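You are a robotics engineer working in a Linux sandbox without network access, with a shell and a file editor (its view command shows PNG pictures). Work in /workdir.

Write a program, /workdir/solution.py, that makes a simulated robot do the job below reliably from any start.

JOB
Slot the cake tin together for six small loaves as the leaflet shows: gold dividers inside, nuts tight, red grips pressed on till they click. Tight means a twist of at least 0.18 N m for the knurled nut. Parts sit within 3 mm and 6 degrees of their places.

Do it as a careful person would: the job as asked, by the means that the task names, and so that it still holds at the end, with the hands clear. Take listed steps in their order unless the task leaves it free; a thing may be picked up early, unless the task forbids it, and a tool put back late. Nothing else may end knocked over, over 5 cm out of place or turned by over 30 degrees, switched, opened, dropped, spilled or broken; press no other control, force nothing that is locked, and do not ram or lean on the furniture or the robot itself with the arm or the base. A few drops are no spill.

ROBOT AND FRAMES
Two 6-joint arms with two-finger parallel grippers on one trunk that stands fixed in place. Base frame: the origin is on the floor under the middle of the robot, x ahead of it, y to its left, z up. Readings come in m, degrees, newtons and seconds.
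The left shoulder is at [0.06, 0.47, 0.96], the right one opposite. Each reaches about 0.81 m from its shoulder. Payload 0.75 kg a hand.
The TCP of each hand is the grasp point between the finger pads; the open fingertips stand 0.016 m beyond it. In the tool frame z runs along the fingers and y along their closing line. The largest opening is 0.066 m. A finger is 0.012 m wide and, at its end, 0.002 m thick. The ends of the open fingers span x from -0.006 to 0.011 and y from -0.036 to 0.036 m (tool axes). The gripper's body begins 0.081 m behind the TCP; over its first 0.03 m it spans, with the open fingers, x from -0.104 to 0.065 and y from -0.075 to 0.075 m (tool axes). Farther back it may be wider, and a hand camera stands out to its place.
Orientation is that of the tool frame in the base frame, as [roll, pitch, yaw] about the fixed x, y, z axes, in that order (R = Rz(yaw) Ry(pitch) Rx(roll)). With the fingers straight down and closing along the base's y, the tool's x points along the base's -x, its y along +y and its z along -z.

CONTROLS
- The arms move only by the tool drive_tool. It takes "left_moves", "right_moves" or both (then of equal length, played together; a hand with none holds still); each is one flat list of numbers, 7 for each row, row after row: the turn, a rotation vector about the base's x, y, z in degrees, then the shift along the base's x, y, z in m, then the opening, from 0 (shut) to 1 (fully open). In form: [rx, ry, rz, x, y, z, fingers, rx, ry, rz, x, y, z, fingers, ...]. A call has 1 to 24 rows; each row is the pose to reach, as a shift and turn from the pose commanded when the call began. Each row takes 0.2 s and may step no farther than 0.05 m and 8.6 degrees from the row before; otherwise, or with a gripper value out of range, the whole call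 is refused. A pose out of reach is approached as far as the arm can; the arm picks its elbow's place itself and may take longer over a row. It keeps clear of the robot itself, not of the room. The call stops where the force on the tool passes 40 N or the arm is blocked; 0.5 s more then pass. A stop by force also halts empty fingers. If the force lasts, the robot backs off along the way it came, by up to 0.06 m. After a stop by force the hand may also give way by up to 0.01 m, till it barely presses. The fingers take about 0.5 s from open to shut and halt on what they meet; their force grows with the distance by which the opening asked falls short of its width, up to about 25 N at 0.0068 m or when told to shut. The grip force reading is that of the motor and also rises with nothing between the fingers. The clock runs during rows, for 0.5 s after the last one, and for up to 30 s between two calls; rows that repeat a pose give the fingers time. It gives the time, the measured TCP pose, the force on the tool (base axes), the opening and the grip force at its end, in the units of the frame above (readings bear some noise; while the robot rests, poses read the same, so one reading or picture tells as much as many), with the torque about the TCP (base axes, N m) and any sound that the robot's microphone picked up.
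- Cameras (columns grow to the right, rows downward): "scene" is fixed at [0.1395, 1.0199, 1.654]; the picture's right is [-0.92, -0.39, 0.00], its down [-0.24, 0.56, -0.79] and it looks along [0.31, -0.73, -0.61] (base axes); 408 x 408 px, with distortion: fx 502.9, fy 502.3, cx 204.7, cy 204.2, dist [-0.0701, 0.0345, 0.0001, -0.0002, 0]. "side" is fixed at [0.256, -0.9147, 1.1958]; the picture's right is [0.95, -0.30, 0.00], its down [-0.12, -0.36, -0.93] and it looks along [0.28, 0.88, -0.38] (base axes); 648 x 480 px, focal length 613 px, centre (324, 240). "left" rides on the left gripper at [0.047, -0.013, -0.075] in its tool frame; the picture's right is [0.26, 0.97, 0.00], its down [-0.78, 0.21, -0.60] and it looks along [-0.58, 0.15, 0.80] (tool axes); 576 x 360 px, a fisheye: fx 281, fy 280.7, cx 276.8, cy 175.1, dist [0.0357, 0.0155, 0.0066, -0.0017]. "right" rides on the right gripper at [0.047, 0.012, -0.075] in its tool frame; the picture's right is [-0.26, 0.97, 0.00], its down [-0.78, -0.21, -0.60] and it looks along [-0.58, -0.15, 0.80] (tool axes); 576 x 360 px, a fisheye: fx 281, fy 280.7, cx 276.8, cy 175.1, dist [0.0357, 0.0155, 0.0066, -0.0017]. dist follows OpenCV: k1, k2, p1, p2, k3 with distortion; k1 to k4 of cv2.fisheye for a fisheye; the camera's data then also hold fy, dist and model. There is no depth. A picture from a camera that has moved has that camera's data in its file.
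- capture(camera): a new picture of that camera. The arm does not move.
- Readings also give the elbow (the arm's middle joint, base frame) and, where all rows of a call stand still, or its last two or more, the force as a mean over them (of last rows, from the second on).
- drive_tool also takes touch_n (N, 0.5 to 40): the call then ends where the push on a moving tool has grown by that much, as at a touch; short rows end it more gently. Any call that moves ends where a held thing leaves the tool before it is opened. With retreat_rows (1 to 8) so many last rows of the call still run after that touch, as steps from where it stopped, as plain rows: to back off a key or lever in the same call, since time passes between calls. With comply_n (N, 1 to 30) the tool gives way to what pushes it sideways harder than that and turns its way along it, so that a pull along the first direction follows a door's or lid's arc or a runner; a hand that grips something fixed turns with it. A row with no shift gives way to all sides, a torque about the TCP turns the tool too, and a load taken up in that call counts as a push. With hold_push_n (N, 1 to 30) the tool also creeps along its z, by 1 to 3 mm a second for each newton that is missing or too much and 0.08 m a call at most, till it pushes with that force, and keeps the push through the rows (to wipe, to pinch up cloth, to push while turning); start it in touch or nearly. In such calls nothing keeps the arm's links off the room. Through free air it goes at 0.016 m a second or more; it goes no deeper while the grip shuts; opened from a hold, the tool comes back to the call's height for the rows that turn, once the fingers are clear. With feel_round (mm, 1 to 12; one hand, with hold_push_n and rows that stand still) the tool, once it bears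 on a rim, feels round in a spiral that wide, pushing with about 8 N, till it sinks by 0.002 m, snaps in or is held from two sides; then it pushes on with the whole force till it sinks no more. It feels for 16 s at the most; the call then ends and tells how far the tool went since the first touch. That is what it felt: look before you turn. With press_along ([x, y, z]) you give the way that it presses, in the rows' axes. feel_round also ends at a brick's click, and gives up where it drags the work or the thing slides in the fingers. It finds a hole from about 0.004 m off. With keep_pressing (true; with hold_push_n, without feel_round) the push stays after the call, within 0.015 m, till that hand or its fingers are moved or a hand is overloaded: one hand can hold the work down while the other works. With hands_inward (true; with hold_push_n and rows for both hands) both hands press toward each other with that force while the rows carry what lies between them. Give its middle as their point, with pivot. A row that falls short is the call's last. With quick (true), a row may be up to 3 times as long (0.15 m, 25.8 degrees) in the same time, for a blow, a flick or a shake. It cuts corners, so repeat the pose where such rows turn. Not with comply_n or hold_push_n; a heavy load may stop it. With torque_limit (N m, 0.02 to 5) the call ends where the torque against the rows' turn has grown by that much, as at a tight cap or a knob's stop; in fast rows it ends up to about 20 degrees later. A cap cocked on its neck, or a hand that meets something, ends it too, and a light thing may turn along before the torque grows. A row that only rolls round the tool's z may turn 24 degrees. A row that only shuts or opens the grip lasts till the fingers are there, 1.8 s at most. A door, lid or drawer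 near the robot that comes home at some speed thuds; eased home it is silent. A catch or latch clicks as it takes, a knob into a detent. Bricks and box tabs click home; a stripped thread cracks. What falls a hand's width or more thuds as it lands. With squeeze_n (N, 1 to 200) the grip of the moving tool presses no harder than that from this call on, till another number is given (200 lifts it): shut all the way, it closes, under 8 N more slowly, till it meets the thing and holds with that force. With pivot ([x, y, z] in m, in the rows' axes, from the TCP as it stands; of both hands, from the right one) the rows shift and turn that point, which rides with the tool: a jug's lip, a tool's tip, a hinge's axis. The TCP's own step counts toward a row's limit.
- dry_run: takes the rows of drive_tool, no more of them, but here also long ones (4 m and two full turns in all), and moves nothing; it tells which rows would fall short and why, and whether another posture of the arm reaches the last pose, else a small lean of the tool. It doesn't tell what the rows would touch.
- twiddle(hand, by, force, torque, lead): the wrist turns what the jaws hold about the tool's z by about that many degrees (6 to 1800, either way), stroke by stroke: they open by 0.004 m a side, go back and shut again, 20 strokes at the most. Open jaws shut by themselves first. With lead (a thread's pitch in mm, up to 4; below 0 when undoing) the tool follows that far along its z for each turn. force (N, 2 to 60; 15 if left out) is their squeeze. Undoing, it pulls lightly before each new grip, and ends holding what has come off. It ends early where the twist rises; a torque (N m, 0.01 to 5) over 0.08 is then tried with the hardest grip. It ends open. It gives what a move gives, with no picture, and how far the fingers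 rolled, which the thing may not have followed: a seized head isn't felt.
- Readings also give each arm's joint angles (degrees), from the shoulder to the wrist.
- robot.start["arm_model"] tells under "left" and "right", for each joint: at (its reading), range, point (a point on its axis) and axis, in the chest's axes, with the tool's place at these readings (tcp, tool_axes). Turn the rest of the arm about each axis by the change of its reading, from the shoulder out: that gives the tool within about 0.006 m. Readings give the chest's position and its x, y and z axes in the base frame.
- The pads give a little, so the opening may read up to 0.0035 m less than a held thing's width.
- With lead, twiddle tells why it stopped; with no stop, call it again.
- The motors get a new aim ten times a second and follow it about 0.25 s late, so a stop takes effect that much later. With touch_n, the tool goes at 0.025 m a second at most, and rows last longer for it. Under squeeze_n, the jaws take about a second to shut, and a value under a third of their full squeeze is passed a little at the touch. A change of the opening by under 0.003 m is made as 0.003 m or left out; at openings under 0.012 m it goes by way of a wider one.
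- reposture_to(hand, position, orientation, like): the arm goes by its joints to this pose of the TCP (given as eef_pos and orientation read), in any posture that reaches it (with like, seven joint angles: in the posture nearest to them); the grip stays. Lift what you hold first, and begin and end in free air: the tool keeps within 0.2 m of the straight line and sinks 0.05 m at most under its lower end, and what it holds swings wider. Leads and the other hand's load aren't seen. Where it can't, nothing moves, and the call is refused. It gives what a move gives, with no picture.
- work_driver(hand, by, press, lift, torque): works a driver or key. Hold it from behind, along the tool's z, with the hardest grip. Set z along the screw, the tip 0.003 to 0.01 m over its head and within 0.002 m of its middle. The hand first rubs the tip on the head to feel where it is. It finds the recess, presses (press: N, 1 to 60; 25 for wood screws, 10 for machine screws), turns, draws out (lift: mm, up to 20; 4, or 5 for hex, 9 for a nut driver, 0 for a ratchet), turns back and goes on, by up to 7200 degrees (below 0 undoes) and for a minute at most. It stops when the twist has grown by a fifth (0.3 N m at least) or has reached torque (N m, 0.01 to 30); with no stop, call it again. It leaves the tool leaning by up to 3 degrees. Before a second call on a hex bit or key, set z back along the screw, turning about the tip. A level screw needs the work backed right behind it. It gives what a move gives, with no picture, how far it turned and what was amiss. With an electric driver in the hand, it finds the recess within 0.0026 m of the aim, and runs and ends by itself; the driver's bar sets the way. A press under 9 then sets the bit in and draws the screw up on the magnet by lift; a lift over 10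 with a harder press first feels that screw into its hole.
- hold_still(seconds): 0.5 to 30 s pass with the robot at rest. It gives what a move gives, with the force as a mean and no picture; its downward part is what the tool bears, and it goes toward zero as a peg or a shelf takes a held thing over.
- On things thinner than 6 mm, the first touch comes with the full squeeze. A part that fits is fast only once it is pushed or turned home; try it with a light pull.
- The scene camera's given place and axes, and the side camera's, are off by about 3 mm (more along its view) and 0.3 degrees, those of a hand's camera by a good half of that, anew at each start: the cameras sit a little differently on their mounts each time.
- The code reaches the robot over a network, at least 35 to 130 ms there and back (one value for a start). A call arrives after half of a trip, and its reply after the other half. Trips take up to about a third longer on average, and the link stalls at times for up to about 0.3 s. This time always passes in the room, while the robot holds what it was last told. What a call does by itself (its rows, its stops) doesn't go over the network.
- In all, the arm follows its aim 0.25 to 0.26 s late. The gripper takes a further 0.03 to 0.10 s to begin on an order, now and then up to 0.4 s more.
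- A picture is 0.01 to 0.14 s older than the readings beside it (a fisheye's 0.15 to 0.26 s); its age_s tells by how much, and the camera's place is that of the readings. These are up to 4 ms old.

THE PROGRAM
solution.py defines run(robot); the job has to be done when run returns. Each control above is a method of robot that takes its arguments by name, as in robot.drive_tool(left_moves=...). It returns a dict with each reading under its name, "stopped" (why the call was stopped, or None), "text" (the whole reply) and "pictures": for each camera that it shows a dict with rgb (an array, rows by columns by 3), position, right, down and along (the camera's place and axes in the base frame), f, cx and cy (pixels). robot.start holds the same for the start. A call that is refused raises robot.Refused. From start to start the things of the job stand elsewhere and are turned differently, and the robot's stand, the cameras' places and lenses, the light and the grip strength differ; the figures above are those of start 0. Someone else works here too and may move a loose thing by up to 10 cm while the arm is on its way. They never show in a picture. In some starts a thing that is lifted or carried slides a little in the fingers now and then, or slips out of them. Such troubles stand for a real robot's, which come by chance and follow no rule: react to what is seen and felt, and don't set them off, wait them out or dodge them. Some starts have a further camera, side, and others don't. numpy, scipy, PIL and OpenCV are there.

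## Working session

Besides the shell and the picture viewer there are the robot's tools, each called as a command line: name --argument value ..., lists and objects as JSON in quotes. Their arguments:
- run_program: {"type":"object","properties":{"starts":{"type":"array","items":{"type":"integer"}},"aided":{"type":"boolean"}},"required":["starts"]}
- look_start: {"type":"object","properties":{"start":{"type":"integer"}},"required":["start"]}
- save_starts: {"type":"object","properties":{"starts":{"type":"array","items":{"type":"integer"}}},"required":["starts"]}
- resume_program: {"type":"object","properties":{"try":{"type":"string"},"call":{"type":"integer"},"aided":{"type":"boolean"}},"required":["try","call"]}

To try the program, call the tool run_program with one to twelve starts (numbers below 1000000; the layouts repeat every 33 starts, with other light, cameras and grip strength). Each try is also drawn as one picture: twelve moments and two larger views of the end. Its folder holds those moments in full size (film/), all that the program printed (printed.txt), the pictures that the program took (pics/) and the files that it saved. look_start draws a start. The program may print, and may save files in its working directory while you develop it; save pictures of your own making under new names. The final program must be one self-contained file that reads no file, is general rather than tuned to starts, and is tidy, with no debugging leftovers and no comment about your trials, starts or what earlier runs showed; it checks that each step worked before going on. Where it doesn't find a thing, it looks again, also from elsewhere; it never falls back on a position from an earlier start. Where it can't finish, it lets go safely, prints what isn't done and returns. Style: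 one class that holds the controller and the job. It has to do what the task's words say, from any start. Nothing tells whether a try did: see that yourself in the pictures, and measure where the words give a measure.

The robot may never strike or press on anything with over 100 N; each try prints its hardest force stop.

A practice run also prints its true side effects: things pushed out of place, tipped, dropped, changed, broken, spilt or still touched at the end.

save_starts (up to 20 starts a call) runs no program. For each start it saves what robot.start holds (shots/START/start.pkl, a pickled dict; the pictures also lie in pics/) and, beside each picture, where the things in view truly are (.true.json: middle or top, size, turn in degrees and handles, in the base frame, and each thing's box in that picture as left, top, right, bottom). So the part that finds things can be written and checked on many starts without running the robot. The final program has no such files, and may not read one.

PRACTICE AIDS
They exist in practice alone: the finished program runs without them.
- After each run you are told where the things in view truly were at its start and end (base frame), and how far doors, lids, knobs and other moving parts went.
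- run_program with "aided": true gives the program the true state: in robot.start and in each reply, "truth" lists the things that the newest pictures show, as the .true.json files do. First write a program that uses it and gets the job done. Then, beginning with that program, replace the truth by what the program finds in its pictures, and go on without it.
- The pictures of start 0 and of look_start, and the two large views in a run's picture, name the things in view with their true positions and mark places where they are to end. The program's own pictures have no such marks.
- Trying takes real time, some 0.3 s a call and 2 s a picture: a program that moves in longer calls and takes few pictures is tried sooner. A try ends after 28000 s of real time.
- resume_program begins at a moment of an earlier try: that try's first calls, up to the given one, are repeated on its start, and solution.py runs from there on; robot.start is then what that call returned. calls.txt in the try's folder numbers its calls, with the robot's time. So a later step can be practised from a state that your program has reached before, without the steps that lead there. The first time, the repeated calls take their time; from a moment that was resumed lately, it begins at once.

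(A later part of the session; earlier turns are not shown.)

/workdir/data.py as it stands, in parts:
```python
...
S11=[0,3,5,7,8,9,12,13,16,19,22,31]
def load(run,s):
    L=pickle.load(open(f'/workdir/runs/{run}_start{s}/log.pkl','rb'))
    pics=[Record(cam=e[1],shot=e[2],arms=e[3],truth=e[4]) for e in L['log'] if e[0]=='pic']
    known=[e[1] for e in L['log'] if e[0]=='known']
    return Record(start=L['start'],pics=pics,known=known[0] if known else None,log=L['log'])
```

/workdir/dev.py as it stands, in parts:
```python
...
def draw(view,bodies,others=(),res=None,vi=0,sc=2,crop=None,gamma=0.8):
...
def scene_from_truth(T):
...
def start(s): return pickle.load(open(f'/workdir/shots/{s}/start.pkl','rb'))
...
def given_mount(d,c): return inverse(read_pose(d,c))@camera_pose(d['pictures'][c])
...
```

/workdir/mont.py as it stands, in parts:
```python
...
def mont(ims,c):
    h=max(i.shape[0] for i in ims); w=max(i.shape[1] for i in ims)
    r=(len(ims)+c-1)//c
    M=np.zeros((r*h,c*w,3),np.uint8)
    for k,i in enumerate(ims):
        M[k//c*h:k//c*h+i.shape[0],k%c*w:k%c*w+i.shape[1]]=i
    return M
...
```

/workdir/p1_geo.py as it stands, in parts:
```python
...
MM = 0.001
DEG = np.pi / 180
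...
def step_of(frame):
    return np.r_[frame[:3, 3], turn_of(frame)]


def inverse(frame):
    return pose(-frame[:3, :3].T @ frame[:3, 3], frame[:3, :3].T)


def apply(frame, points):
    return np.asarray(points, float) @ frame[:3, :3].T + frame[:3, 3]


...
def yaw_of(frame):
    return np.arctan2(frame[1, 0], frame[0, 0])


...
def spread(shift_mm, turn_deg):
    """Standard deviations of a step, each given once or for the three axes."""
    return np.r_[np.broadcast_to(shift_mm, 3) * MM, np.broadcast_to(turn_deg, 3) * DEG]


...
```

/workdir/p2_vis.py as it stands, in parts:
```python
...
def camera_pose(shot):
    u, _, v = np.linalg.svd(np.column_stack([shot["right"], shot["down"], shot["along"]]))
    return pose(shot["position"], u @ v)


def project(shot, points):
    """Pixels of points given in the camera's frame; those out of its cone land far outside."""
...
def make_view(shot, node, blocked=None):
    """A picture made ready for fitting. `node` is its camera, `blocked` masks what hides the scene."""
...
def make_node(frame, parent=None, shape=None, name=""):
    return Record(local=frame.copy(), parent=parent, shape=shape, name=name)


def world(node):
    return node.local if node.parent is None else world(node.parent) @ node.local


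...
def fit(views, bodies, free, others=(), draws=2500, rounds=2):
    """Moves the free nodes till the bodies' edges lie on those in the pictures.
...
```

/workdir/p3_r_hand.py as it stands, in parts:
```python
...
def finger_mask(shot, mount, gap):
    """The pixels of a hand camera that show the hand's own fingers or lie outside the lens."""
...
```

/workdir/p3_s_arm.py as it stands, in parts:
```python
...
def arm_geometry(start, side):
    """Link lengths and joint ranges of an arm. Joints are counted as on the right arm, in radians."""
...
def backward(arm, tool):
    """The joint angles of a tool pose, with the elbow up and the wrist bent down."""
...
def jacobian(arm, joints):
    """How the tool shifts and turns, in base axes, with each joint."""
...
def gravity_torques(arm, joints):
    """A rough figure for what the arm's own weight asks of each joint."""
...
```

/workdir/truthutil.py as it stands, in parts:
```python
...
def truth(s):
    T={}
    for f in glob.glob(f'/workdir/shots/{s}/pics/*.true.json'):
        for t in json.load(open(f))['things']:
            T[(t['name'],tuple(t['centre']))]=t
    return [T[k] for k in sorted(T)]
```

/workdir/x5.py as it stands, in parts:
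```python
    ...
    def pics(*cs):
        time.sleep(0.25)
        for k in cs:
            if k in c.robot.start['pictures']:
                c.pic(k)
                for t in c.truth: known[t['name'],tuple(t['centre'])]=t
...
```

```bash
cd /workdir && cat dev.py data.py truthutil.py mont.py t.py x2.py x3.py x4.py x5.py; python -c "
from truthutil import *
import json
for t in truth(0): print(json.dumps(t)[:400])
"
```

```text
import pickle,sys,time,glob,os
for f in sorted(glob.glob('/workdir/p[1-3]_*.py')): exec(open(f).read())
from mont import mont
from truthutil import truth
np.set_printoptions(precision=4,suppress=True,linewidth=200)
def draw(view,bodies,others=(),res=None,vi=0,sc=2,crop=None,gamma=0.8):
    im=(255*(view.shot['rgb'][...,::-1]/255.)**gamma).astype(np.uint8)
    im=cv2.resize(im,None,fx=sc,fy=sc,interpolation=cv2.INTER_CUBIC)
    S=edge_samples(view,bodies,[(world(b),b.shape.boxes) for b in list(bodies)+list(others)])
    def P(p): return tuple(int(round(v*16)) for v in ((p+0.5)*sc-0.5))
    if len(S.at):
      fr=pick_up(view.free,S.at[None])[0]
      for a,n,w,f in zip(S.at,S.normal,S.width,fr):
        if f<0.99: continue
        for s in (-.5,.5): cv2.circle(im,P(a+s*w*n),10,(0,255,0),-1,cv2.LINE_AA,4)
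    if res is not None and res.seen is not None:
        m=(res.seen.view==vi)&(res.seen.quality<0.2)&res.seen.open[:,len(res.seen.shifts)//2]
        for a in res.seen.at[m]: cv2.circle(im,P(a),14,(255,0,255),-1,cv2.LINE_AA,4)
    if crop: im=im[int(crop[1]*sc):int(crop[3]*sc),int(crop[0]*sc):int(crop[2]*sc)]
    return im
def scene_from_truth(T):
    g=lambda n:[t for t in T if t['name']==n]
    p=g('tin floor plate')[0]; plate=make_node(flat(*p['centre'][:2],TABLE,p['yaw']*DEG),shape=PLATE,name='plate')
    m=g('middle divider')[0]; F=flat(*m['centre'][:2],TABLE,m['yaw']*DEG)@flat(0,-0.075,0)
    small=make_node(F,shape=SMALL_STAND,name='small')
    cw=g('cross divider')+g('end wall'); c=np.mean([t['centre'] for t in cw],0)
    large=make_node(flat(c[0],c[1],TABLE,cw[0]['yaw']*DEG),shape=LARGE_STAND,name='large')
    walls=[make_node(flat(0,y,BOARD_THICK),small,LONG_WALL) for y in SMALL_ROWS]+[make_node(flat(0,y,BOARD_THICK),large,CROSS_WALL) for y in LARGE_ROWS]
    return plate,small,large,walls
def start(s): return pickle.load(open(f'/workdir/shots/{s}/start.pkl','rb'))
def read_pose(d,c): return pose(d[c+'_eef_pos'],rpy_axes(d[c+'_orientation']))
def given_mount(d,c): return inverse(read_pose(d,c))@camera_pose(d['pictures'][c])
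def rectify(shot,cam,F,u,v,w,ur,vr,res=10,gamma=0.6,grid=5):
    """plane in frame F through point w, axes u, v (mm ranges)"""
    us=np.arange(ur[0],ur[1],1/res); vs=np.arange(vr[1],vr[0],-1/res)
    P=(us[None,:,None]*u+vs[:,None,None]*v+np.array(w))*MM
    px=project(shot,apply(inverse(cam)@F,P)).astype(np.float32)
    im=cv2.remap(shot['rgb'][...,::-1].copy(),px[...,0],px[...,1],cv2.INTER_CUBIC)
    im=(255*(im/255.)**gamma).astype(np.uint8)
    for a in range(int(np.ceil(ur[0]/grid))*grid,int(ur[1]),grid):
        if a%(2*grid)==0: cv2.putText(im,str(a),(int((a-ur[0])*res)-8,12),0,0.4,(0,255,255),1)
        for b in range(int(np.ceil(vr[0]/grid))*grid,int(vr[1]),grid): cv2.circle(im,(int((a-ur[0])*res),int((vr[1]-b)*res)),1,(0,255,0),-1)
    for b in range(int(np.ceil(vr[0]/grid))*grid,int(vr[1]),grid):
        if b%(2*grid)==0: cv2.putText(im,str(b),(0,int((vr[1]-b)*res)+4),0,0.4,(0,255,255),1)
    return im
from dev import *
S11=[0,3,5,7,8,9,12,13,16,19,22,31]
def load(run,s):
    L=pickle.load(open(f'/workdir/runs/{run}_start{s}/log.pkl','rb'))
    pics=[Record(cam=e[1],shot=e[2],arms=e[3],truth=e[4]) for e in L['log'] if e[0]=='pic']
    known=[e[1] for e in L['log'] if e[0]=='known']
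    return Record(start=L['start'],pics=pics,known=known[0] if known else None,log=L['log'])
import json,glob,os
def truth(s):
    T={}
    for f in glob.glob(f'/workdir/shots/{s}/pics/*.true.json'):
        for t in json.load(open(f))['things']:
            T[(t['name'],tuple(t['centre']))]=t
    return [T[k] for k in sorted(T)]
import cv2,numpy as np,sys,glob
def mont(ims,c):
    h=max(i.shape[0] for i in ims); w=max(i.shape[1] for i in ims)
    r=(len(ims)+c-1)//c
    M=np.zeros((r*h,c*w,3),np.uint8)
    for k,i in enumerate(ims):
        M[k//c*h:k//c*h+i.shape[0],k%c*w:k%c*w+i.shape[1]]=i
    return M
if __name__=='__main__':
    out,c,sc=sys.argv[1],int(sys.argv[2]),float(sys.argv[3])
    ims=[]
    for f in sys.argv[4:]:
        im=cv2.imread(f); im=cv2.resize(im,None,fx=sc,fy=sc,interpolation=cv2.INTER_CUBIC if sc>1 else cv2.INTER_AREA)
        cv2.putText(im,f.split('/')[-1][:-4],(3,14),0,0.5,(0,255,0),1); ims.append(im)
    cv2.imwrite(out,mont(ims,c))
from data import *
bad=0
for s in range(0,40):
    d=start(s); plate,small,large,walls=scene_from_truth(truth(s))
    solids=[]
    for h in ('left','right'):
        arm=arm_geometry(d,h); solids+=arm_solids(arm,backward(arm,read_pose(d,h)),0.066)
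    out='%2d'%s
    for cams in (('scene',),('scene','side')):
        views=[make_view(d['pictures'][c],make_node(camera_pose(d['pictures'][c]))) for c in cams]
        t=time.time()
        for node,bodies,lo,hi,yaws,per in ((plate,[plate],(0.3,-0.25),(0.72,0.25),np.arange(-45,45,3),90),(small,[small]+walls[:3],(0.35,0.05),(0.72,0.5),np.arange(-114,-65,3),360),(large,[large]+walls[3:],(0.35,-0.55),(0.72,-0.1),np.arange(-24,25,3),180)):
            r=sweep(views,node,bodies,lo,hi,yaws*DEG,solids)
            e=[(length(p[:2,3]-node.local[:2,3])/MM,wrap(yaw_of(p)-yaw_of(node.local),per*DEG)/DEG) for p,m in r]
            ok=[i for i,(a,b) in enumerate(e) if a<15 and abs(b)<5]
            out+=' | %s %2.0f %3.0f/%3.0f'%(ok[0] if ok else 'X',min(e[0][0],99),r[0][1],r[1][1])
        out+='  ||%.1fs'%(time.time()-t)
    print(out)
def job(c):
    L,R=c.left,c.right
    c.pic('side'); c.pic('scene')
    T=pickle.load(open('/workdir/runs/006_start0/log.pkl','rb'))['start']['truth']
    plate,small,large,walls=scene_from_truth(T); plate.local=flat(0.481,-0.08,TABLE,-50.3*DEG); large.local=flat(0.539,-0.382,TABLE,2*DEG); bodies=[plate,small,large]+walls
    c.go(R,pose((0.3,-0.35,1.0),hand_axes(0.4)),False)
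    nut=np.array([0.425,0.197,0.7555]); h=-35*DEG
    g=pose(nut+0.0125*Z,hand_axes(h))
    c.go(L,shifted(g,0.08*Z),False); c.look(L,bodies); c.fingers(L,0.7,1)
    c.go(L,shifted(g,0.03*Z),tol=1.2*MM); c.look(L,bodies); c.go(L,g,tol=1.2*MM)
    c.fingers(L,0,3); c.say('nut',L); c.pic('left'); c.tell('nut')
    c.go(L,shifted(g,0.12*Z)); c.pic('left'); c.pic('side'); c.say('up',L); c.tell('nut')
    P=world(plate); s=max([apply(P,(i*.099,j*.099,STUD_TOP)) for i in(-1,1) for j in(-1,1)],key=lambda p:p[1]); print('stud',s)
    g=pose(s+0.02*Z,hand_axes(-45*DEG))
    c.go(L,shifted(g,0.03*Z)); c.look(L,bodies); c.go(L,shifted(g,0.006*Z),tol=1*MM); c.look(L,bodies)
    n=min(c.things('knurled nut'),key=lambda t:length(t['centre']-s)); off=apply(inverse(c.tool(L)),n['centre']); print('in hand',off)
    g=pose(s+0.0075*Z-g[:3,:3]@off,g)
    c.go(L,shifted(g,0.004*Z),tol=0.8*MM,tries=6); c.pic('side'); c.pic('left'); c.tell('nut')
    r=c.drive({'left':c.plan(L,shifted(g,-0.012*Z),step=0.004)},contact=True,touch_n=3); c.say('down',L); print(r['text'][:300]); c.pic('side'); c.tell('nut','plate')
    for i in range(4):
        r=c.robot.twiddle(hand='left',by=720,force=15,torque=0.25,lead=1.0); c.note(r); c.say('twiddle',L); c.pic('side'); c.tell('plate'); print(min(c.things('knurled nut'),key=lambda t:length(t['centre']-s)))
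        if i==0: print(r['text'])
def wall_truth(c,name,near):
    t=min(c.things(name),key=lambda t:length(np.array(t['centre'])-near)); return t
def job(c):
    L,R=c.left,c.right
    T=pickle.load(open('/workdir/runs/006_start0/log.pkl','rb'))['start']['truth']
    plate,small,large,walls=scene_from_truth(T); plate.local=flat(0.481,-0.08,TABLE,-50.3*DEG); large.local=flat(0.539,-0.382,TABLE,2*DEG); bodies=[plate,small,large]+walls
    c.go(R,pose((0.36,-0.3,0.98),hand_axes(0.9,0.4)),False)
    for w,row,skew,name in ((walls[2],0.09,22,'side wall'),(walls[0],-0.09,0,'side wall'),(walls[1],0,0,'middle divider')):
        W=world(w); lean=33*DEG
        inhand=pose((0,0,WALL_HIGH-0.004),hand_axes(0,lean))
        tip=apply(inhand,(PAD_X,0,0.012))
        g=W@pose(tip,turn(skew*DEG*X))@pose(-tip)@inhand
        print(name,'stretch',stretch(L,g),(backward(L,g)/DEG).round(0))
        c.fingers(L,0.35,1)
        c.go(L,shifted(c.tool(L),0.04*Z))
        c.go(L,shifted(g,0.07*Z),False); c.look(L,bodies)
        c.go(L,shifted(g,0.03*Z),tol=1.5*MM); c.look(L,bodies); c.go(L,g,tol=1.5*MM)
        c.fingers(L,0,3,squeeze_n=8 if skew else 200); c.say('pinch',L); c.pic('left'); c.pic('side'); print(wall_truth(c,name,W[:3,3])); c.tell('small')
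        c.go(L,shifted(g,0.04*Z),step=0.01,contact=True); c.say('lift',L); c.pic('side'); print(wall_truth(c,name,W[:3,3])); c.tell('small')
        c.fingers(L,0,2,squeeze_n=200)
        c.go(L,shifted(g,0.11*Z)); c.pic('left'); c.pic('side'); print(wall_truth(c,name,W[:3,3]))
        rest=[b for b in bodies if b is not w]
        goal=world(plate)@flat(0,row,PLATE_THICK)
        c.go(L,shifted(goal@inhand,0.11*Z),False); c.look(L,rest); c.pic('right'); c.pic('side'); c.pic('scene')
        t=wall_truth(c,name,goal[:3,3]); print(t,'expected',apply(c.tool(L)@inverse(inhand),(0,0,0.035)))
        hand=make_node(c.tool(L)); hr=make_node(c.tool(R)); held=make_node(inverse(inhand),hand,LONG_WALL)
        for dz in (0.11,0.03):
            if dz<0.1: c.go(L,shifted(goal@inverse(held.local),dz*Z),tol=1.5*MM)
            hand.local=c.tool(L)
            vs=[make_view(s:=c.pic(a.side),make_node(a.mount,h),finger_mask(s,a.mount,a.gap)) for a,h in ((L,hand),(R,hr))]
            res=fit(vs,rest+[held],[(hand,spread(2,0.7)),(hr,spread(4,2)),(held,spread((4,0.7,4),(1,4,1)) if dz>0.1 else spread((1,0.5,1),0.5)),(plate,spread((1,1,0),(0,0,0.5)))],draws=8000)
            L.fault=inverse(L.read)@hand.local
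            print(' fit',res.share.round(2),'held change',(step_of(inhand@held.local)/spread(1,1)).round(1),'centre',apply(world(held),(0,0,.035)),wall_truth(c,name,goal[:3,3]))
        goal=world(plate)@flat(0,row,PLATE_THICK); g=goal@inverse(held.local)
        c.go(L,shifted(g,0.022*Z),tol=1*MM)
        c.go(L,shifted(g,-0.003*Z),step=0.005,contact=True); c.say('in',L); c.pic('side'); c.pic('right'); print(wall_truth(c,name,goal[:3,3]),'goal',goal[:3,3]); c.tell('plate')
        c.fingers(L,0.25,2); c.go(L,shifted(g,0.05*Z)); c.pic('side'); print(wall_truth(c,name,goal[:3,3])); c.tell('plate')
        w.parent=plate; w.local=flat(0,row,PLATE_THICK)
    c.fingers(L,1.0,2)
def wall_truth(c,name,near):
    t=min(c.things(name),key=lambda t:length(np.array(t['centre'])-near)); return t
def brief(t): return '%s y%d t%d'%(t['centre'],t['yaw'],t['tilt'])
def job(c):
    L,R=c.left,c.right
    T=pickle.load(open('/workdir/runs/006_start0/log.pkl','rb'))['start']['truth']
    plate,small,large,walls=scene_from_truth(T); plate.local=flat(0.481,-0.08,TABLE,-50.3*DEG); large.local=flat(0.539,-0.382,TABLE,2*DEG); bodies=[plate,small,large]+walls
    c.go(R,pose((0.3,-0.35,1.0),hand_axes(0.4,0.2)),False)
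    for w,skew,depth,sq,name in ((walls[2],10,0.016,12,'side wall'),(walls[1],6,0.02,200,'middle divider'),(walls[0],0,0.017,200,'side wall')):
        W=world(w); lean=25*DEG
        A=hand_axes(0,lean); low=A@np.array([0.008,0,TIP])
        pivot=np.array([0,0,WALL_HIGH-depth/2])
        g=W@pose(pivot,turn(skew*DEG*X))@pose(-depth/2*Z-low,A)
        print(name,'skew',skew,'stretch',stretch(L,g))
        c.fingers(L,0.35,1,squeeze_n=200)
        c.go(L,shifted(c.tool(L),0.04*Z))
        c.go(L,shifted(g,0.07*Z),False); c.look(L,bodies)
        c.go(L,shifted(g,0.025*Z),tol=1.5*MM); c.look(L,bodies); c.go(L,g,tol=1.0*MM)
        c.fingers(L,0,3,squeeze_n=sq); c.say('pinch',L); c.pic('left'); c.pic('side'); print(brief(wall_truth(c,name,W[:3,3])))
        g=c.tool(L)
        for i in range(14):
            z=c.tool(L)[2,3]-g[2,3]
            if z>0.024: break
            c.go(L,shifted(g,(z+0.005)*Z),step=0.0025)
            st=c.things('small wall stand')[0]
            print('  ',((c.tool(L)[:3,3]-g[:3,3])/MM).round(1),L.force,L.gap,brief(wall_truth(c,name,W[:3,3])),brief(st))
            if st['centre'][2]>0.7555: print('STAND LIFTS'); break
        c.pic('side')
        if z>0.024:
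            c.fingers(L,0,3,squeeze_n=200); c.go(L,shifted(g,0.09*Z),tol=2*MM); c.pic('side'); c.pic('left'); print(brief(wall_truth(c,name,W[:3,3]))); 
            r=c.robot.hold_still(seconds=2); c.note(r); c.say('held',L); print(brief(wall_truth(c,name,W[:3,3])))
            c.go(L,pose((0.45,0.62,0.85),hand_axes(-0.5,0.3)),False); c.fingers(L,1,2); bodies=[b for b in bodies if b is not w]
        else:
            c.go(L,g); c.fingers(L,0.35,2,squeeze_n=200)
def job(c):
    L,R=c.left,c.right
    known={}
    def pics(*cs):
        time.sleep(0.25)
        for k in cs:
            if k in c.robot.start['pictures']:
                c.pic(k)
                for t in c.truth: known[t['name'],tuple(t['centre'])]=t
    print(L.read[:3,3],R.read[:3,3],(L.joints/DEG).round(),(R.joints/DEG).round())
    c.both({'left':pose((0.34,0.3,1.04),hand_axes(-5*DEG,-8*DEG)),'right':pose((0.37,-0.07,1.04),hand_axes(10*DEG,-5*DEG))}); pics('left','right','scene','side')
    c.both({'left':pose((0.37,0.05,1.04),hand_axes(-15*DEG,-5*DEG)),'right':pose((0.37,-0.36,1.04),hand_axes(5*DEG,-8*DEG))}); pics('left','right','scene','side')
    c.both({'left':pose((0.3,0.42,0.98),hand_axes(-20*DEG,-15*DEG)),'right':pose((0.28,-0.45,1.1),hand_axes(0,0))}); pics('left','scene','side')
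    for t in sorted([t for t in known.values() if t['name'] in('knurled nut','tin grip')],key=lambda t:-t['centre'][1]):
        p=np.array(t['centre']); d=p-L.shoulder; h=np.arctan2(d[1],d[0])
        for dz,dh in ((0.11,0),(0.075,-55*DEG)):
            g=pose(p+dz*Z,hand_axes(h+dh))
            for lean in range(0,40,5):
                g=pose(p+dz*Z,turn(h*Z)@turn(-lean*DEG*Y)@turn(-h*Z)@hand_axes(h+dh))
                if stretch(L,g)<0.96: break
            c.go(L,g,False); pics('left')
    c.log.append(('known',list(known.values())))
{"name": "cross divider", "centre": [0.528, -0.451, 0.783], "size": [0.228, 0.002, 0.07], "yaw": -1.0, "tilt": 0, "foot_top_z": [0.748, 0.818]}
{"name": "cross divider", "centre": [0.531, -0.331, 0.783], "size": [0.228, 0.002, 0.07], "yaw": -1.0, "tilt": 0, "foot_top_z": [0.748, 0.818], "box": [-65, 31, -19, 115]}
{"name": "end wall", "centre": [0.529, -0.391, 0.783], "size": [0.228, 0.002, 0.07], "yaw": -1.0, "tilt": 0, "foot_top_z": [0.748, 0.818], "box": [-65, 34, -36, 115]}
{"name": "end wall", "centre": [0.532, -0.271, 0.783], "size": [0.228, 0.002, 0.07], "yaw": -1.0, "tilt": 0, "foot_top_z": [0.748, 0.818], "box": [-57, 31, 13, 126]}
{"name": "knurled nut", "centre": [0.425, 0.197, 0.755], "size": [0.027, 0.027, 0.015], "yaw": -90.0, "tilt": 0, "foot_top_z": [0.748, 0.763], "box": [211, 68, 230, 89]}
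{"name": "knurled nut", "centre": [0.438, 0.09, 0.754], "size": [0.027, 0.027, 0.015], "yaw": -119.0, "tilt": 40, "foot_top_z": [0.737, 0.771], "box": [143, 63, 162, 84]}
{"name": "knurled nut", "centre": [0.477, 0.395, 0.747], "size": [0.027, 0.027, 0.015], "yaw": 113.0, "tilt": 0, "foot_top_z": [0.74, 0.755], "box": [324, 125, 342, 143]}
{"name": "knurled nut", "centre": [0.488, 0.23, 0.755], "size": [0.027, 0.027, 0.015], "yaw": 71.0, "tilt": 0, "foot_top_z": [0.748, 0.763], "box": [225, 110, 244, 130]}
{"name": "middle divider", "centre": [0.62, 0.23, 0.783], "size": [0.228, 0.002, 0.07], "yaw": -90.0, "tilt": 0, "foot_top_z": [0.748, 0.818], "box": [153, 168, 283, 217]}
{"name": "side wall", "centre": [0.565, 0.23, 0.783], "size": [0.228, 0.002, 0.07], "yaw": -90.0, "tilt": 0, "foot_top_z": [0.748, 0.818], "box": [158, 143, 292, 194]}
{"name": "side wall", "centre": [0.675, 0.23, 0.783], "size": [0.228, 0.002, 0.07], "yaw": -90.0, "tilt": 0, "foot_top_z": [0.748, 0.818], "box": [153, 190, 274, 237]}
{"name": "small wall stand", "centre": [0.545, 0.23, 0.754], "size": [0.27, 0.32, 0.028], "yaw": -90.0, "tilt": 0, "foot_top_z": [0.74, 0.768], "box": [153, 34, 336, 222]}
{"name": "tin floor plate", "centre": [0.54, -0.076, 0.782], "size": [0.24, 0.24, 0.084], "yaw": -91.0, "tilt": 0, "foot_top_z": [0.74, 0.824], "box": [-17, 13, 140, 125]}
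{"name": "tin grip", "centre": [0.372, 0.348, 0.752], "size": [0.044, 0.016, 0.023], "yaw": -99.0, "tilt": 115, "foot_top_z": [0.74, 0.764], "box": [310, 55, 345, 82]}
{"name": "tin grip", "centre": [0.493, 0.175, 0.759], "size": [0.044, 0.016, 0.023], "yaw": -90.0, "tilt": 0, "foot_top_z": [0.748, 0.771], "box": [184, 106, 215, 127]}
```

View /workdir/start0/pics/000_scene.png

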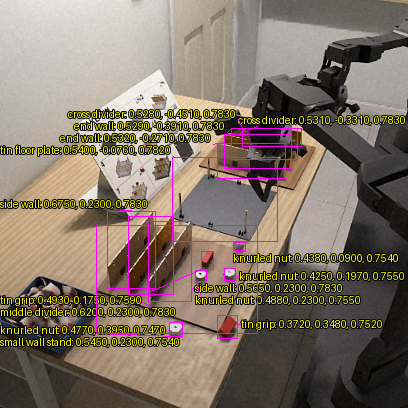

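View /workdir/start0/pics/000_side.png

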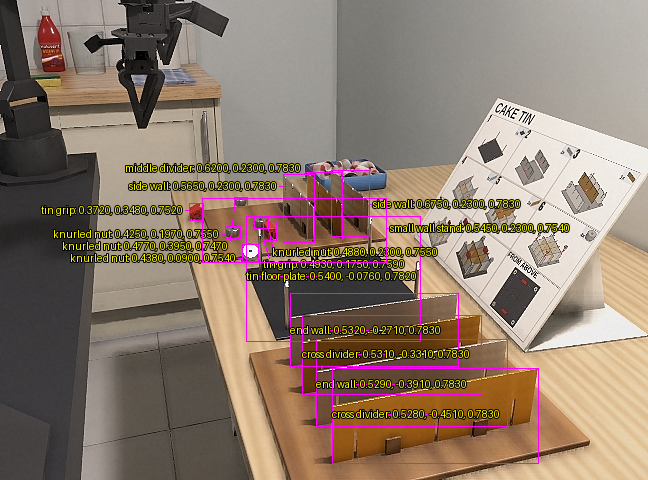

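```bash
cd /workdir && cat > t2.py <<'E'
from dev import *
for s in range(33):
    T=truth(s); plate,small,large,walls=scene_from_truth(T)
    f=lambda n:'%.3f %6.3f %4.0f'%(n.local[0,3],n.local[1,3],yaw_of(n.local)/DEG)
    S=small.local
    it=[]
    for t in T:
        if t['name'] in('knurled nut','tin grip'):
            d=(np.array(t['centre'])-S[:3,3])/MM
            it.append('%s%d,%d%s'%('n' if 'nut' in t['name'] else 'G',d[0],d[1],'/%d'%t['tilt'] if t['tilt'] not in (0,) else ''))
    print('%2d'%s,'P',f(plate),'S',f(small),'L',f(large),' '.join(it))
E
python t2.py
```

```text
 0 P 0.540 -0.076  -91 S 0.545  0.230  -90 L 0.530 -0.361   -1 n-120,-33 n-107,-140/40 n-68,165 n-57,0 G-173,117/115 G-52,-55
 1 P 0.519 -0.034  -93 S 0.549  0.276  -91 L 0.551 -0.326   -4 n-151,-31 n-138,72 n-112,-116 n-69,110 G-116,168/90 G-42,-25/90
 2 P 0.555 -0.012  -93 S 0.545  0.280  -90 L 0.529 -0.311    3 n-169,213 n-113,-118 n-88,196 n-13,-33 G-102,-57/90 G-68,104/90
 3 P 0.476 -0.025  -87 S 0.495  0.280  -90 L 0.504 -0.313   -1 n-128,184 n-119,-33 n-80,-126 n23,197 G-92,125/90 G-40,-74/90
 4 P 0.375  0.033   91 S 0.445  0.330  -90 L 0.457 -0.267   -1 n-165,140/25 n-120,-99 n-120,-33 n-49,158 G-56,-67/90 G-23,64/90
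 5 P 0.566 -0.005  -85 S 0.545  0.280  -90 L 0.543 -0.325   -8 n-176,1 n-135,-78 n-120,-33 n-12,105 G-112,8/90 G-66,-45/90
 6 P 0.565  0.023  -89 S 0.545  0.330  -90 L 0.552 -0.264   -3 n-166,117/32 n-158,205 n-96,-102 n-12,-25 G-60,116/90 G-43,-74/90
 7 P 0.441 -0.068    7 S 0.495  0.230  -90 L 0.480 -0.372   -4 n-168,83/25 n-102,-41 n-38,-104 n6,173 G-149,147/68 G-65,-46/90
 8 P 0.596 -0.021  -94 S 0.595  0.280  -90 L 0.609 -0.311    1 n-171,117/22 n-164,-100/36 n-106,-43 n16,155 G-87,56/90 G-52,-55
 9 P 0.442 -0.070   83 S 0.495  0.230  -90 L 0.488 -0.366    1 n-153,99 n-141,-62 n-99,-141/31 n-37,115 G-101,196/90 G-51,-55
10 P 0.523  0.029  -83 S 0.545  0.330  -90 L 0.529 -0.266   -3 n-170,-124/23 n-104,-43 n-59,22 n-47,71 G-159,163/90 G-157,-37/90
11 P 0.523  0.042  -97 S 0.495  0.330  -90 L 0.488 -0.271    1 n-167,-43/26 n-165,-129/32 n-107,133 n-104,0 G-180,83/91 G-30,-44/90
12 P 0.523 -0.067  177 S 0.495  0.230  -90 L 0.491 -0.366   -3 n-165,77/32 n-143,-39 n-98,152 n-83,-76 G-30,-71/90 G40,157/180
13 P 0.584 -0.109  -92 S 0.595  0.180  -90 L 0.587 -0.416   -4 n-145,-68 n-144,102 n-88,-128 n-42,67 G-115,164/90 G-52,-54
14 P 0.455 -0.038  -86 S 0.445  0.280  -90 L 0.449 -0.322    1 n-164,-125/34 n-144,-65 n-33,112 n22,185 G-98,211/90 G-51,-55
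15 P 0.548 -0.017  -83 S 0.548  0.270  -90 L 0.552 -0.312    2 n-135,-53 n-120,-98 n-79,163 n-32,168 G-52,-54 G-34,9/90
16 P 0.544  0.035  -97 S 0.545  0.330  -90 L 0.546 -0.265   -2 n-165,-93/33 n-135,183 n-120,-33 n-34,22 G-179,51/90 G-52,-54
17 P 0.478 -0.022  -88 S 0.495  0.280  -90 L 0.491 -0.323    0 n-135,-144/23 n-131,157 n-116,-46 n-102,15 G-173,2/98 G-17,-30/90
18 P 0.435 -0.059  -90 S 0.442  0.228  -94 L 0.450 -0.359   -1 n-158,107/34 n-155,23 n-122,-37 n-114,-125 G-57,-31/90 G-20,45/90
19 P 0.577 -0.008  -95 S 0.595  0.280  -90 L 0.587 -0.319   11 n-168,-91/27 n-120,-33 n-62,207 n-30,48 G-45,-46/90 G-20,116/90
20 P 0.550 -0.018  -91 S 0.547  0.272  -88 L 0.539 -0.320   -3 n-168,48/31 n-124,-83 n-119,-35 n-88,60 G-121,186/90 G-65,-50/90
21 P 0.540  0.022  -89 S 0.545  0.330  -90 L 0.534 -0.273   -3 n-140,-41 n-120,44 n-89,-107 n-70,107 G-128,125/90 G-37,-46/90
22 P 0.568 -0.127  -89 S 0.545  0.180  -90 L 0.546 -0.416    4 n-133,163 n-120,-33 n-117,69 n-98,-146/22 G-35,115/90 G-32,-34/90
23 P 0.517 -0.058  -90 S 0.500  0.231  -92 L 0.511 -0.357    1 n-163,78/33 n-158,18 n-134,-136/36 n-24,-62 G-76,-72/90 G-31,134/90
24 P 0.531  0.099  -86 S 0.545  0.380  -90 L 0.539 -0.222    7 n-170,-101/22 n-154,29 n-120,-33 n-41,41 G-39,-57/90 G-37,108/90
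25 P 0.531  0.032  -98 S 0.545  0.330  -90 L 0.523 -0.275    2 n-172,95/20 n-152,-34 n-108,204 n-63,-108 G-7,-36/90 G-4,152/86
26 P 0.491  0.024  -89 S 0.494  0.327  -90 L 0.484 -0.259   -3 n-165,93/32 n-119,-34 n-92,-123 n-80,133 G-66,-28/90 G-45,83/90
27 P 0.576 -0.065  -90 S 0.545  0.230  -90 L 0.552 -0.363    2 n-175,78 n-158,-64 n-127,-130 n-68,194 G-174,25/88 G-85,-26/90
28 P 0.611 -0.026  -86 S 0.595  0.280  -90 L 0.595 -0.322    7 n-142,-66 n-122,-129 n-32,105 n-30,32 G-139,202/90 G-28,-36/90
29 P 0.554  0.008  -89 S 0.545  0.280  -90 L 0.519 -0.308   -1 n-171,-117/21 n-81,94 n-78,202 n-50,-36 G-67,-72/90 G47,76/90
30 P 0.458 -0.100  -90 S 0.447  0.223  -89 L 0.451 -0.375    0 n-173,66/20 n-149,-47 n-131,126 n-82,-101 G-25,86/90 G-20,-30/90
31 P 0.382 -0.068  172 S 0.445  0.230  -90 L 0.435 -0.359    0 n-168,-106/23 n-143,112 n-121,214 n-120,-33 G-64,-35/90 G10,156/81
32 P 0.503 -0.046  -88 S 0.495  0.280  -90 L 0.506 -0.324   -1 n-158,-30 n-89,-144/23 n-57,196 n-16,144/24 G-57,-75/90 G-53,83/90
```

```bash
cd /workdir && cat > t3.py <<'E'
from data import *
for s in S11:
    D=load('011',s); plate,small,large,walls=scene_from_truth(truth(s)); bodies=[plate,small,large]+walls
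    print('start',s)
    for p in D.pics:
        if p.cam not in('left','right'): continue
        a=p.arms[p.cam]; read=camera_pose(p.shot)@inverse(given_mount(D.start,p.cam))
        hand=make_node(read); view=make_view(p.shot,make_node(a['mount'],hand),finger_mask(p.shot,a['mount'],a['gap']))
        res=fit([view],bodies,[(hand,spread(5,2.5))],draws=8000)
        p.fault=step_of(inverse(read)@hand.local)
        if D.pics.index(p) if False else True: pass
        D.__dict__.setdefault('out',[]).append((p.cam,read,hand.local,res.total,res.covariance,a['slack']))
    pickle.dump(D.out,open(f'/tmp/faults{s}.pkl','wb'))
    for side in('left','right'):
        o=[x for x in D.out if x[0]==side and x[3]>0.45]
        F=np.array([step_of(inverse(x[1])@x[2])/spread(1,1) for x in o])
        print('  ',side,len(o),'of',sum(x[0]==side for x in D.out),'mean',F.mean(0).round(1),'sd',F.std(0).round(1))
E
time python t3.py
```

```text
start 0
   left 15 of 15 mean [ 0.1 -0.4  1.  -0.5  0.3  0.2] sd [1.1 0.6 1.1 0.4 0.5 0.3]
   right 2 of 2 mean [-0.1  1.8 -1.7 -2.5  0.7 -1.4] sd [1.5 0.1 0.1 0.3 0.5 0. ]
start 3
   left 15 of 15 mean [ 0.9  0.1  0.9  0.1 -0.4 -2.1] sd [1.2 0.7 1.2 0.3 0.2 0.3]
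   right 2 of 2 mean [-1.5 -1.5  2.2  5.3 -1.4 -2.7] sd [4.2 2.8 0.2 0.4 0.7 0.7]
start 5
   left 15 of 15 mean [ 0.4 -2.8 -1.   3.2 -2.1 -1.9] sd [2.  1.9 0.8 1.6 1.8 1.3]
   right 2 of 2 mean [-0.4  0.1  1.4  0.8  0.4 -3.2] sd [2.2 0.1 0.6 0.1 0.1 0.1]
start 7
   left 15 of 15 mean [ 3.3  1.7  0.7  1.7  1.2 -0.7] sd [1.5 2.3 0.6 0.8 1.  0.6]
   right 2 of 2 mean [-1.7 -1.3  1.1  5.5 -3.3  1.5] sd [1.7 5.7 1.1 0.9 1.3 0.9]
start 8
   left 15 of 15 mean [-1.1 -0.6  0.7 -2.3  0.4  1.3] sd [1.3 1.9 1.  0.7 1.5 0.8]
   right 2 of 2 mean [ 0.7 -1.2 -1.  -3.1  2.6 -1.6] sd [2.5 2.2 1.3 1.1 1.  0.3]
start 9
   left 15 of 15 mean [ 1.3  2.5  1.6 -2.2  1.8  0.2] sd [1.6 1.4 1.7 1.3 1.3 1.1]
   right 2 of 2 mean [ 0.7 -2.3 -0.3 -1.4  2.  -1. ] sd [2.2 2.4 0.7 0.7 0.5 0.3]
start 12
   left 15 of 15 mean [ 0.6  3.2  0.5 -2.2  2.6  2.6] sd [1.4 1.8 1.6 1.9 1.3 1.2]
   right 2 of 2 mean [-2.8 -3.6  0.   2.   1.3 -2.1] sd [1.6 0.2 0.2 0.3 0.3 0.3]
start 13
   left 15 of 15 mean [-0.9 -1.6  1.3 -1.2 -0.6 -2.7] sd [1.6 1.9 0.9 0.5 0.9 0.3]
   right 2 of 2 mean [-1.1 -1.5  2.5  3.9 -0.1 -0.1] sd [1.6 0.4 0.5 0.1 0.5 0.5]
start 16
   left 15 of 15 mean [ 1.1 -0.5 -0.2  2.1 -0.3 -0.7] sd [0.8 1.1 0.9 0.5 1.1 0.9]
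   right 2 of 2 mean [ 1.5  1.6  1.9 -0.9 -0.6 -4.8] sd [1.3 0.5 1.9 0.  0.5 0. ]
start 19
   left 15 of 15 mean [ 1.1 -0.6 -0.5  1.2 -0.7  2.6] sd [0.8 1.  0.5 0.6 0.7 0.4]
   right 2 of 2 mean [-1.7 -4.9 -0.1  4.2 -0.  -1.2] sd [2.5 2.  1.4 0.2 0.5 0.7]
start 22
   left 15 of 15 mean [ 0.1 -0.8  0.5  0.2 -1.  -1.4] sd [1.3 1.2 1.3 0.7 0.3 0.2]
   right 2 of 2 mean [ 0.1 -1.4 -0.3 -0.9  0.7  3. ] sd [1.3 1.1 1.5 0.  0.4 0.1]
start 31
   left 15 of 15 mean [ 2.5  0.4  0.4  1.8  0.3 -2.7] sd [1.6 1.5 1.2 0.4 0.9 0.8]
   right 2 of 2 mean [ 0.9 -0.4 -1.  -1.8  1.2 -2.4] sd [0.8 1.9 1.1 0.2 0.5 0.2]
real	1m8.185s
user	1m50.355s
sys	0m1.378s
```

```bash
cd /workdir && cat > t4.py <<'E'
from data import *
def feats(arm,read,kind):
    q=backward(arm,read); J=jacobian(arm,q); R=read[:3,:3]
    Jt=np.vstack([R.T@J[:3],R.T@J[3:]])
    tau=gravity_torques(arm,q)
    blocks={'joint':Jt*2*DEG,'flex':Jt*tau*0.5*DEG,'tool':np.diag(spread(2,1.5)),
      'base':np.block([[R.T,-R.T@np.cross(np.eye(3),read[:3,3]-arm.shoulder).T*-1*-1],[0*R,R.T]])*spread(3,0.5),
      'sin':np.hstack([Jt*np.sin(q),Jt*np.cos(q)])*1*DEG,'lin':Jt*q*1*DEG}
    return np.hstack([blocks[k] for k in kind])
for kind in (['tool'],['joint'],['joint','tool'],['joint','tool','base'],['joint','tool','base','flex'],['joint','tool','base','lin'],['joint','tool','base','sin'],['joint','tool','base','sin','flex']):
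    E=[];W=[]
    for s in S11:
        O=[x for x in pickle.load(open(f'/tmp/faults{s}.pkl','rb')) if x[0]=='left']; arm=arm_geometry(start(s),'left')
        A=[feats(arm,x[1],kind) for x in O]; y=[step_of(inverse(x[1])@x[2]) for x in O]
        N=[np.linalg.inv(x[4]+np.diag(spread(0.7,0.15)**2)) for x in O]
        for i in range(len(O)):
            H=np.eye(A[0].shape[1])+sum(A[j].T@N[j]@A[j] for j in range(len(O)) if j!=i)
            w=np.linalg.solve(H,sum(A[j].T@N[j]@y[j] for j in range(len(O)) if j!=i))
            E.append((y[i]-A[i]@w)/spread(1,1))
        W.append(w)
    print(kind,np.sqrt(np.mean(np.square(E),0)).round(2)); 
    if kind==['joint','tool','base','flex']: print(np.array(W).round(1))
E
python t4.py
```

```text
['tool'] [1.58 1.66 1.25 1.02 1.12 0.83]
['joint'] [1.22 1.12 1.31 0.25 0.23 0.15]
['joint', 'tool'] [1.23 1.14 1.23 0.27 0.23 0.15]
['joint', 'tool', 'base'] [0.87 0.85 1.14 0.25 0.25 0.16]
['joint', 'tool', 'base', 'flex'] [0.82 0.83 1.19 0.24 0.22 0.16]
[[ 0.1 -0.1  0.2  0.4 -0.1  0.2  0.2  0.2  0.2  0.  -0.   0.1 -0.5 -0.7  0.1  0.2  0.3  0.7  0.   0.1 -0.2 -0.2 -0.3 -0. ]
 [ 0.2 -0.1  0.2 -0.2 -0.3 -0.4  0.6 -0.   0.2 -0.2  0.  -0.3 -0.2  0.1  0.1 -0.3  0.2  0.6  0.   0.1 -0.1 -0.2 -0.5 -0. ]
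 [ 0.8 -0.1  0.1 -2.3 -0.7  0.5  0.2  0.1  0.2  0.1 -0.   0.4 -2.2  0.6 -0.1  0.   0.4  0.   0.   0.  -0.3 -0.2  0.3  0. ]
 [ 0.3 -0.1  0.1 -0.8  1.2  0.2 -0.1 -0.1  0.1 -0.   0.   0.1  2.   0.4 -0.3 -0.2 -0.   0.1  0.   0.  -0.2 -0.1 -0.2  0. ]
 [-0.4  0.   0.1  1.5 -0.3 -0.2  0.1 -0.1  0.6  0.1  0.1 -0.1 -1.5 -0.7 -0.3  0.1  0.5  0.1  0.   0.1 -0.4 -0.1 -0.4  0. ]
 [-0.3 -0.2  0.3  1.8  0.4 -0.5  0.5  0.1 -0.  -0.1  0.  -0.3  1.  -1.  -0.4 -0.1  0.5  0.8  0.   0.2 -0.3  0.  -0.5 -0. ]
 [-0.3  0.1  0.1  2.   0.8  0.3  0.2  0.4 -0.  -0.1  0.1  0.3  0.6 -1.  -0.3  0.1  1.   1.   0.   0.2 -0.6  0.2 -0.4 -0. ]
 [ 0.  -0.3  0.4  0.6 -0.6 -0.9  0.2  0.2  0.3 -0.1  0.1 -0.6 -1.2 -0.5  0.4 -0.2 -0.1  0.8  0.   0.1 -0.3 -0.  -0.5 -0. ]
 [ 0.4 -0.1  0.1 -1.3 -0.   0.3 -0.  -0.1  0.3  0.2 -0.   0.3  0.   0.8  0.1  0.3  0.2 -0.1  0.   0.  -0.1 -0.2 -0.4  0. ]
 [ 0.3 -0.   0.2 -0.8 -0.5  1.1  0.4 -0.1  0.2  0.1  0.   0.8 -0.7  0.1  0.2  0.1  0.3 -0.2  0.   0.  -0.1 -0.2 -0.2  0. ]
 [ 0.2 -0.3  0.6 -0.3 -1.  -0.3  0.5  0.2 -0.2  0.   0.1 -0.2 -1.1 -0.2  0.2  0.   0.4  0.1  0.   0.1 -0.3 -0.3 -0.2 -0. ]
 [ 0.5 -0.1  0.4 -1.2  0.  -0.2  0.5 -0.1 -0.6  0.   0.2 -0.1  1.4  0.4  0.2  0.1 -0.   0.3  0.   0.1 -0.1 -0.1  0.2  0. ]]
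['joint', 'tool', 'base', 'lin'] [0.84 0.84 1.09 0.25 0.24 0.15]
['joint', 'tool', 'base', 'sin'] [0.81 0.85 1.12 0.25 0.23 0.16]
['joint', 'tool', 'base', 'sin', 'flex'] [0.81 0.85 1.14 0.25 0.24 0.16]
```

```bash
cd /workdir
cat >> data.py <<'E'
def hand_views(s):
    """views of dataset 011 with fitted hand poses"""
    D=load('011',s); O=pickle.load(open(f'/workdir/faults/faults{s}.pkl','rb')); out=[]
    for p,o in zip([p for p in D.pics if p.cam in('left','right')],O):
        a=p.arms[p.cam]; hand=make_node(o[2]); v=make_view(p.shot,make_node(a['mount'],hand),finger_mask(p.shot,a['mount'],a['gap'])); v.truth=p.truth; v.side=p.cam; out.append(v)
    return D,out
E
mkdir -p faults && cp /tmp/faults*.pkl faults/
cat > t5.py <<'E'
from data import *
ims=[]
for s in (0,3,7,19,22,31):
    D,V=hand_views(s); plate,small,large,walls=scene_from_truth(truth(s))
    ims.append(draw(V[1],[plate],[small,large]+walls,sc=1,gamma=0.7))
cv2.imwrite('v/a.png',mont(ims,2))
E
python t5.py
```

```text
(no output)
```

View /workdir/v/a.png

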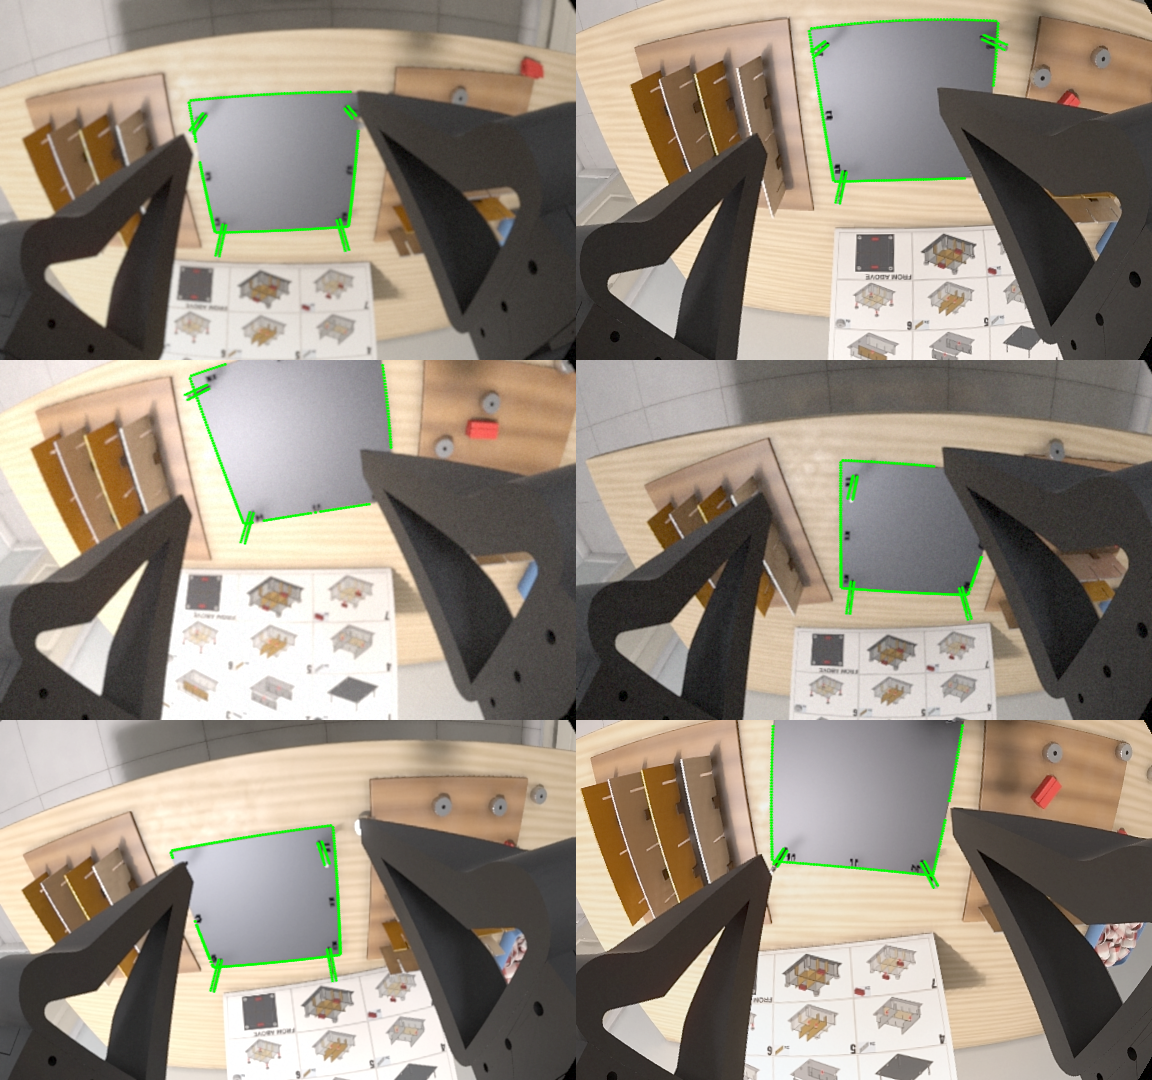

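```bash
cd /workdir && cat > t6.py <<'E'
from data import *
N=[];G=[]
for s in S11:
    D,V=hand_views(s)
    items=sorted([t for t in D.known if t['name'] in('knurled nut','tin grip')],key=lambda t:-t['centre'][1])
    for k,t in enumerate(items):
        for v in V[5+2*k:7+2*k]:
            px=project(v.shot,apply(inverse(world(v.node)),np.array(t['centre'])))
            r=45 if 'nut' in t['name'] else 60
            im=cv2.getRectSubPix(v.shot['rgb'][...,::-1].copy(),(2*r,2*r),tuple(map(float,px)))
            if r==60: im=cv2.resize(im,(150,150),interpolation=cv2.INTER_CUBIC)
            cv2.putText(im,'%d/%d'%(s,t['tilt']),(0,10),0,0.35,(0,255,0),1)
            (N if 'nut' in t['name'] else G).append(im)
cv2.imwrite('v/a.png',mont(N,14)); cv2.imwrite('v/b.png',mont(G,8))
E
python t6.py
```

```text
(no output)
```

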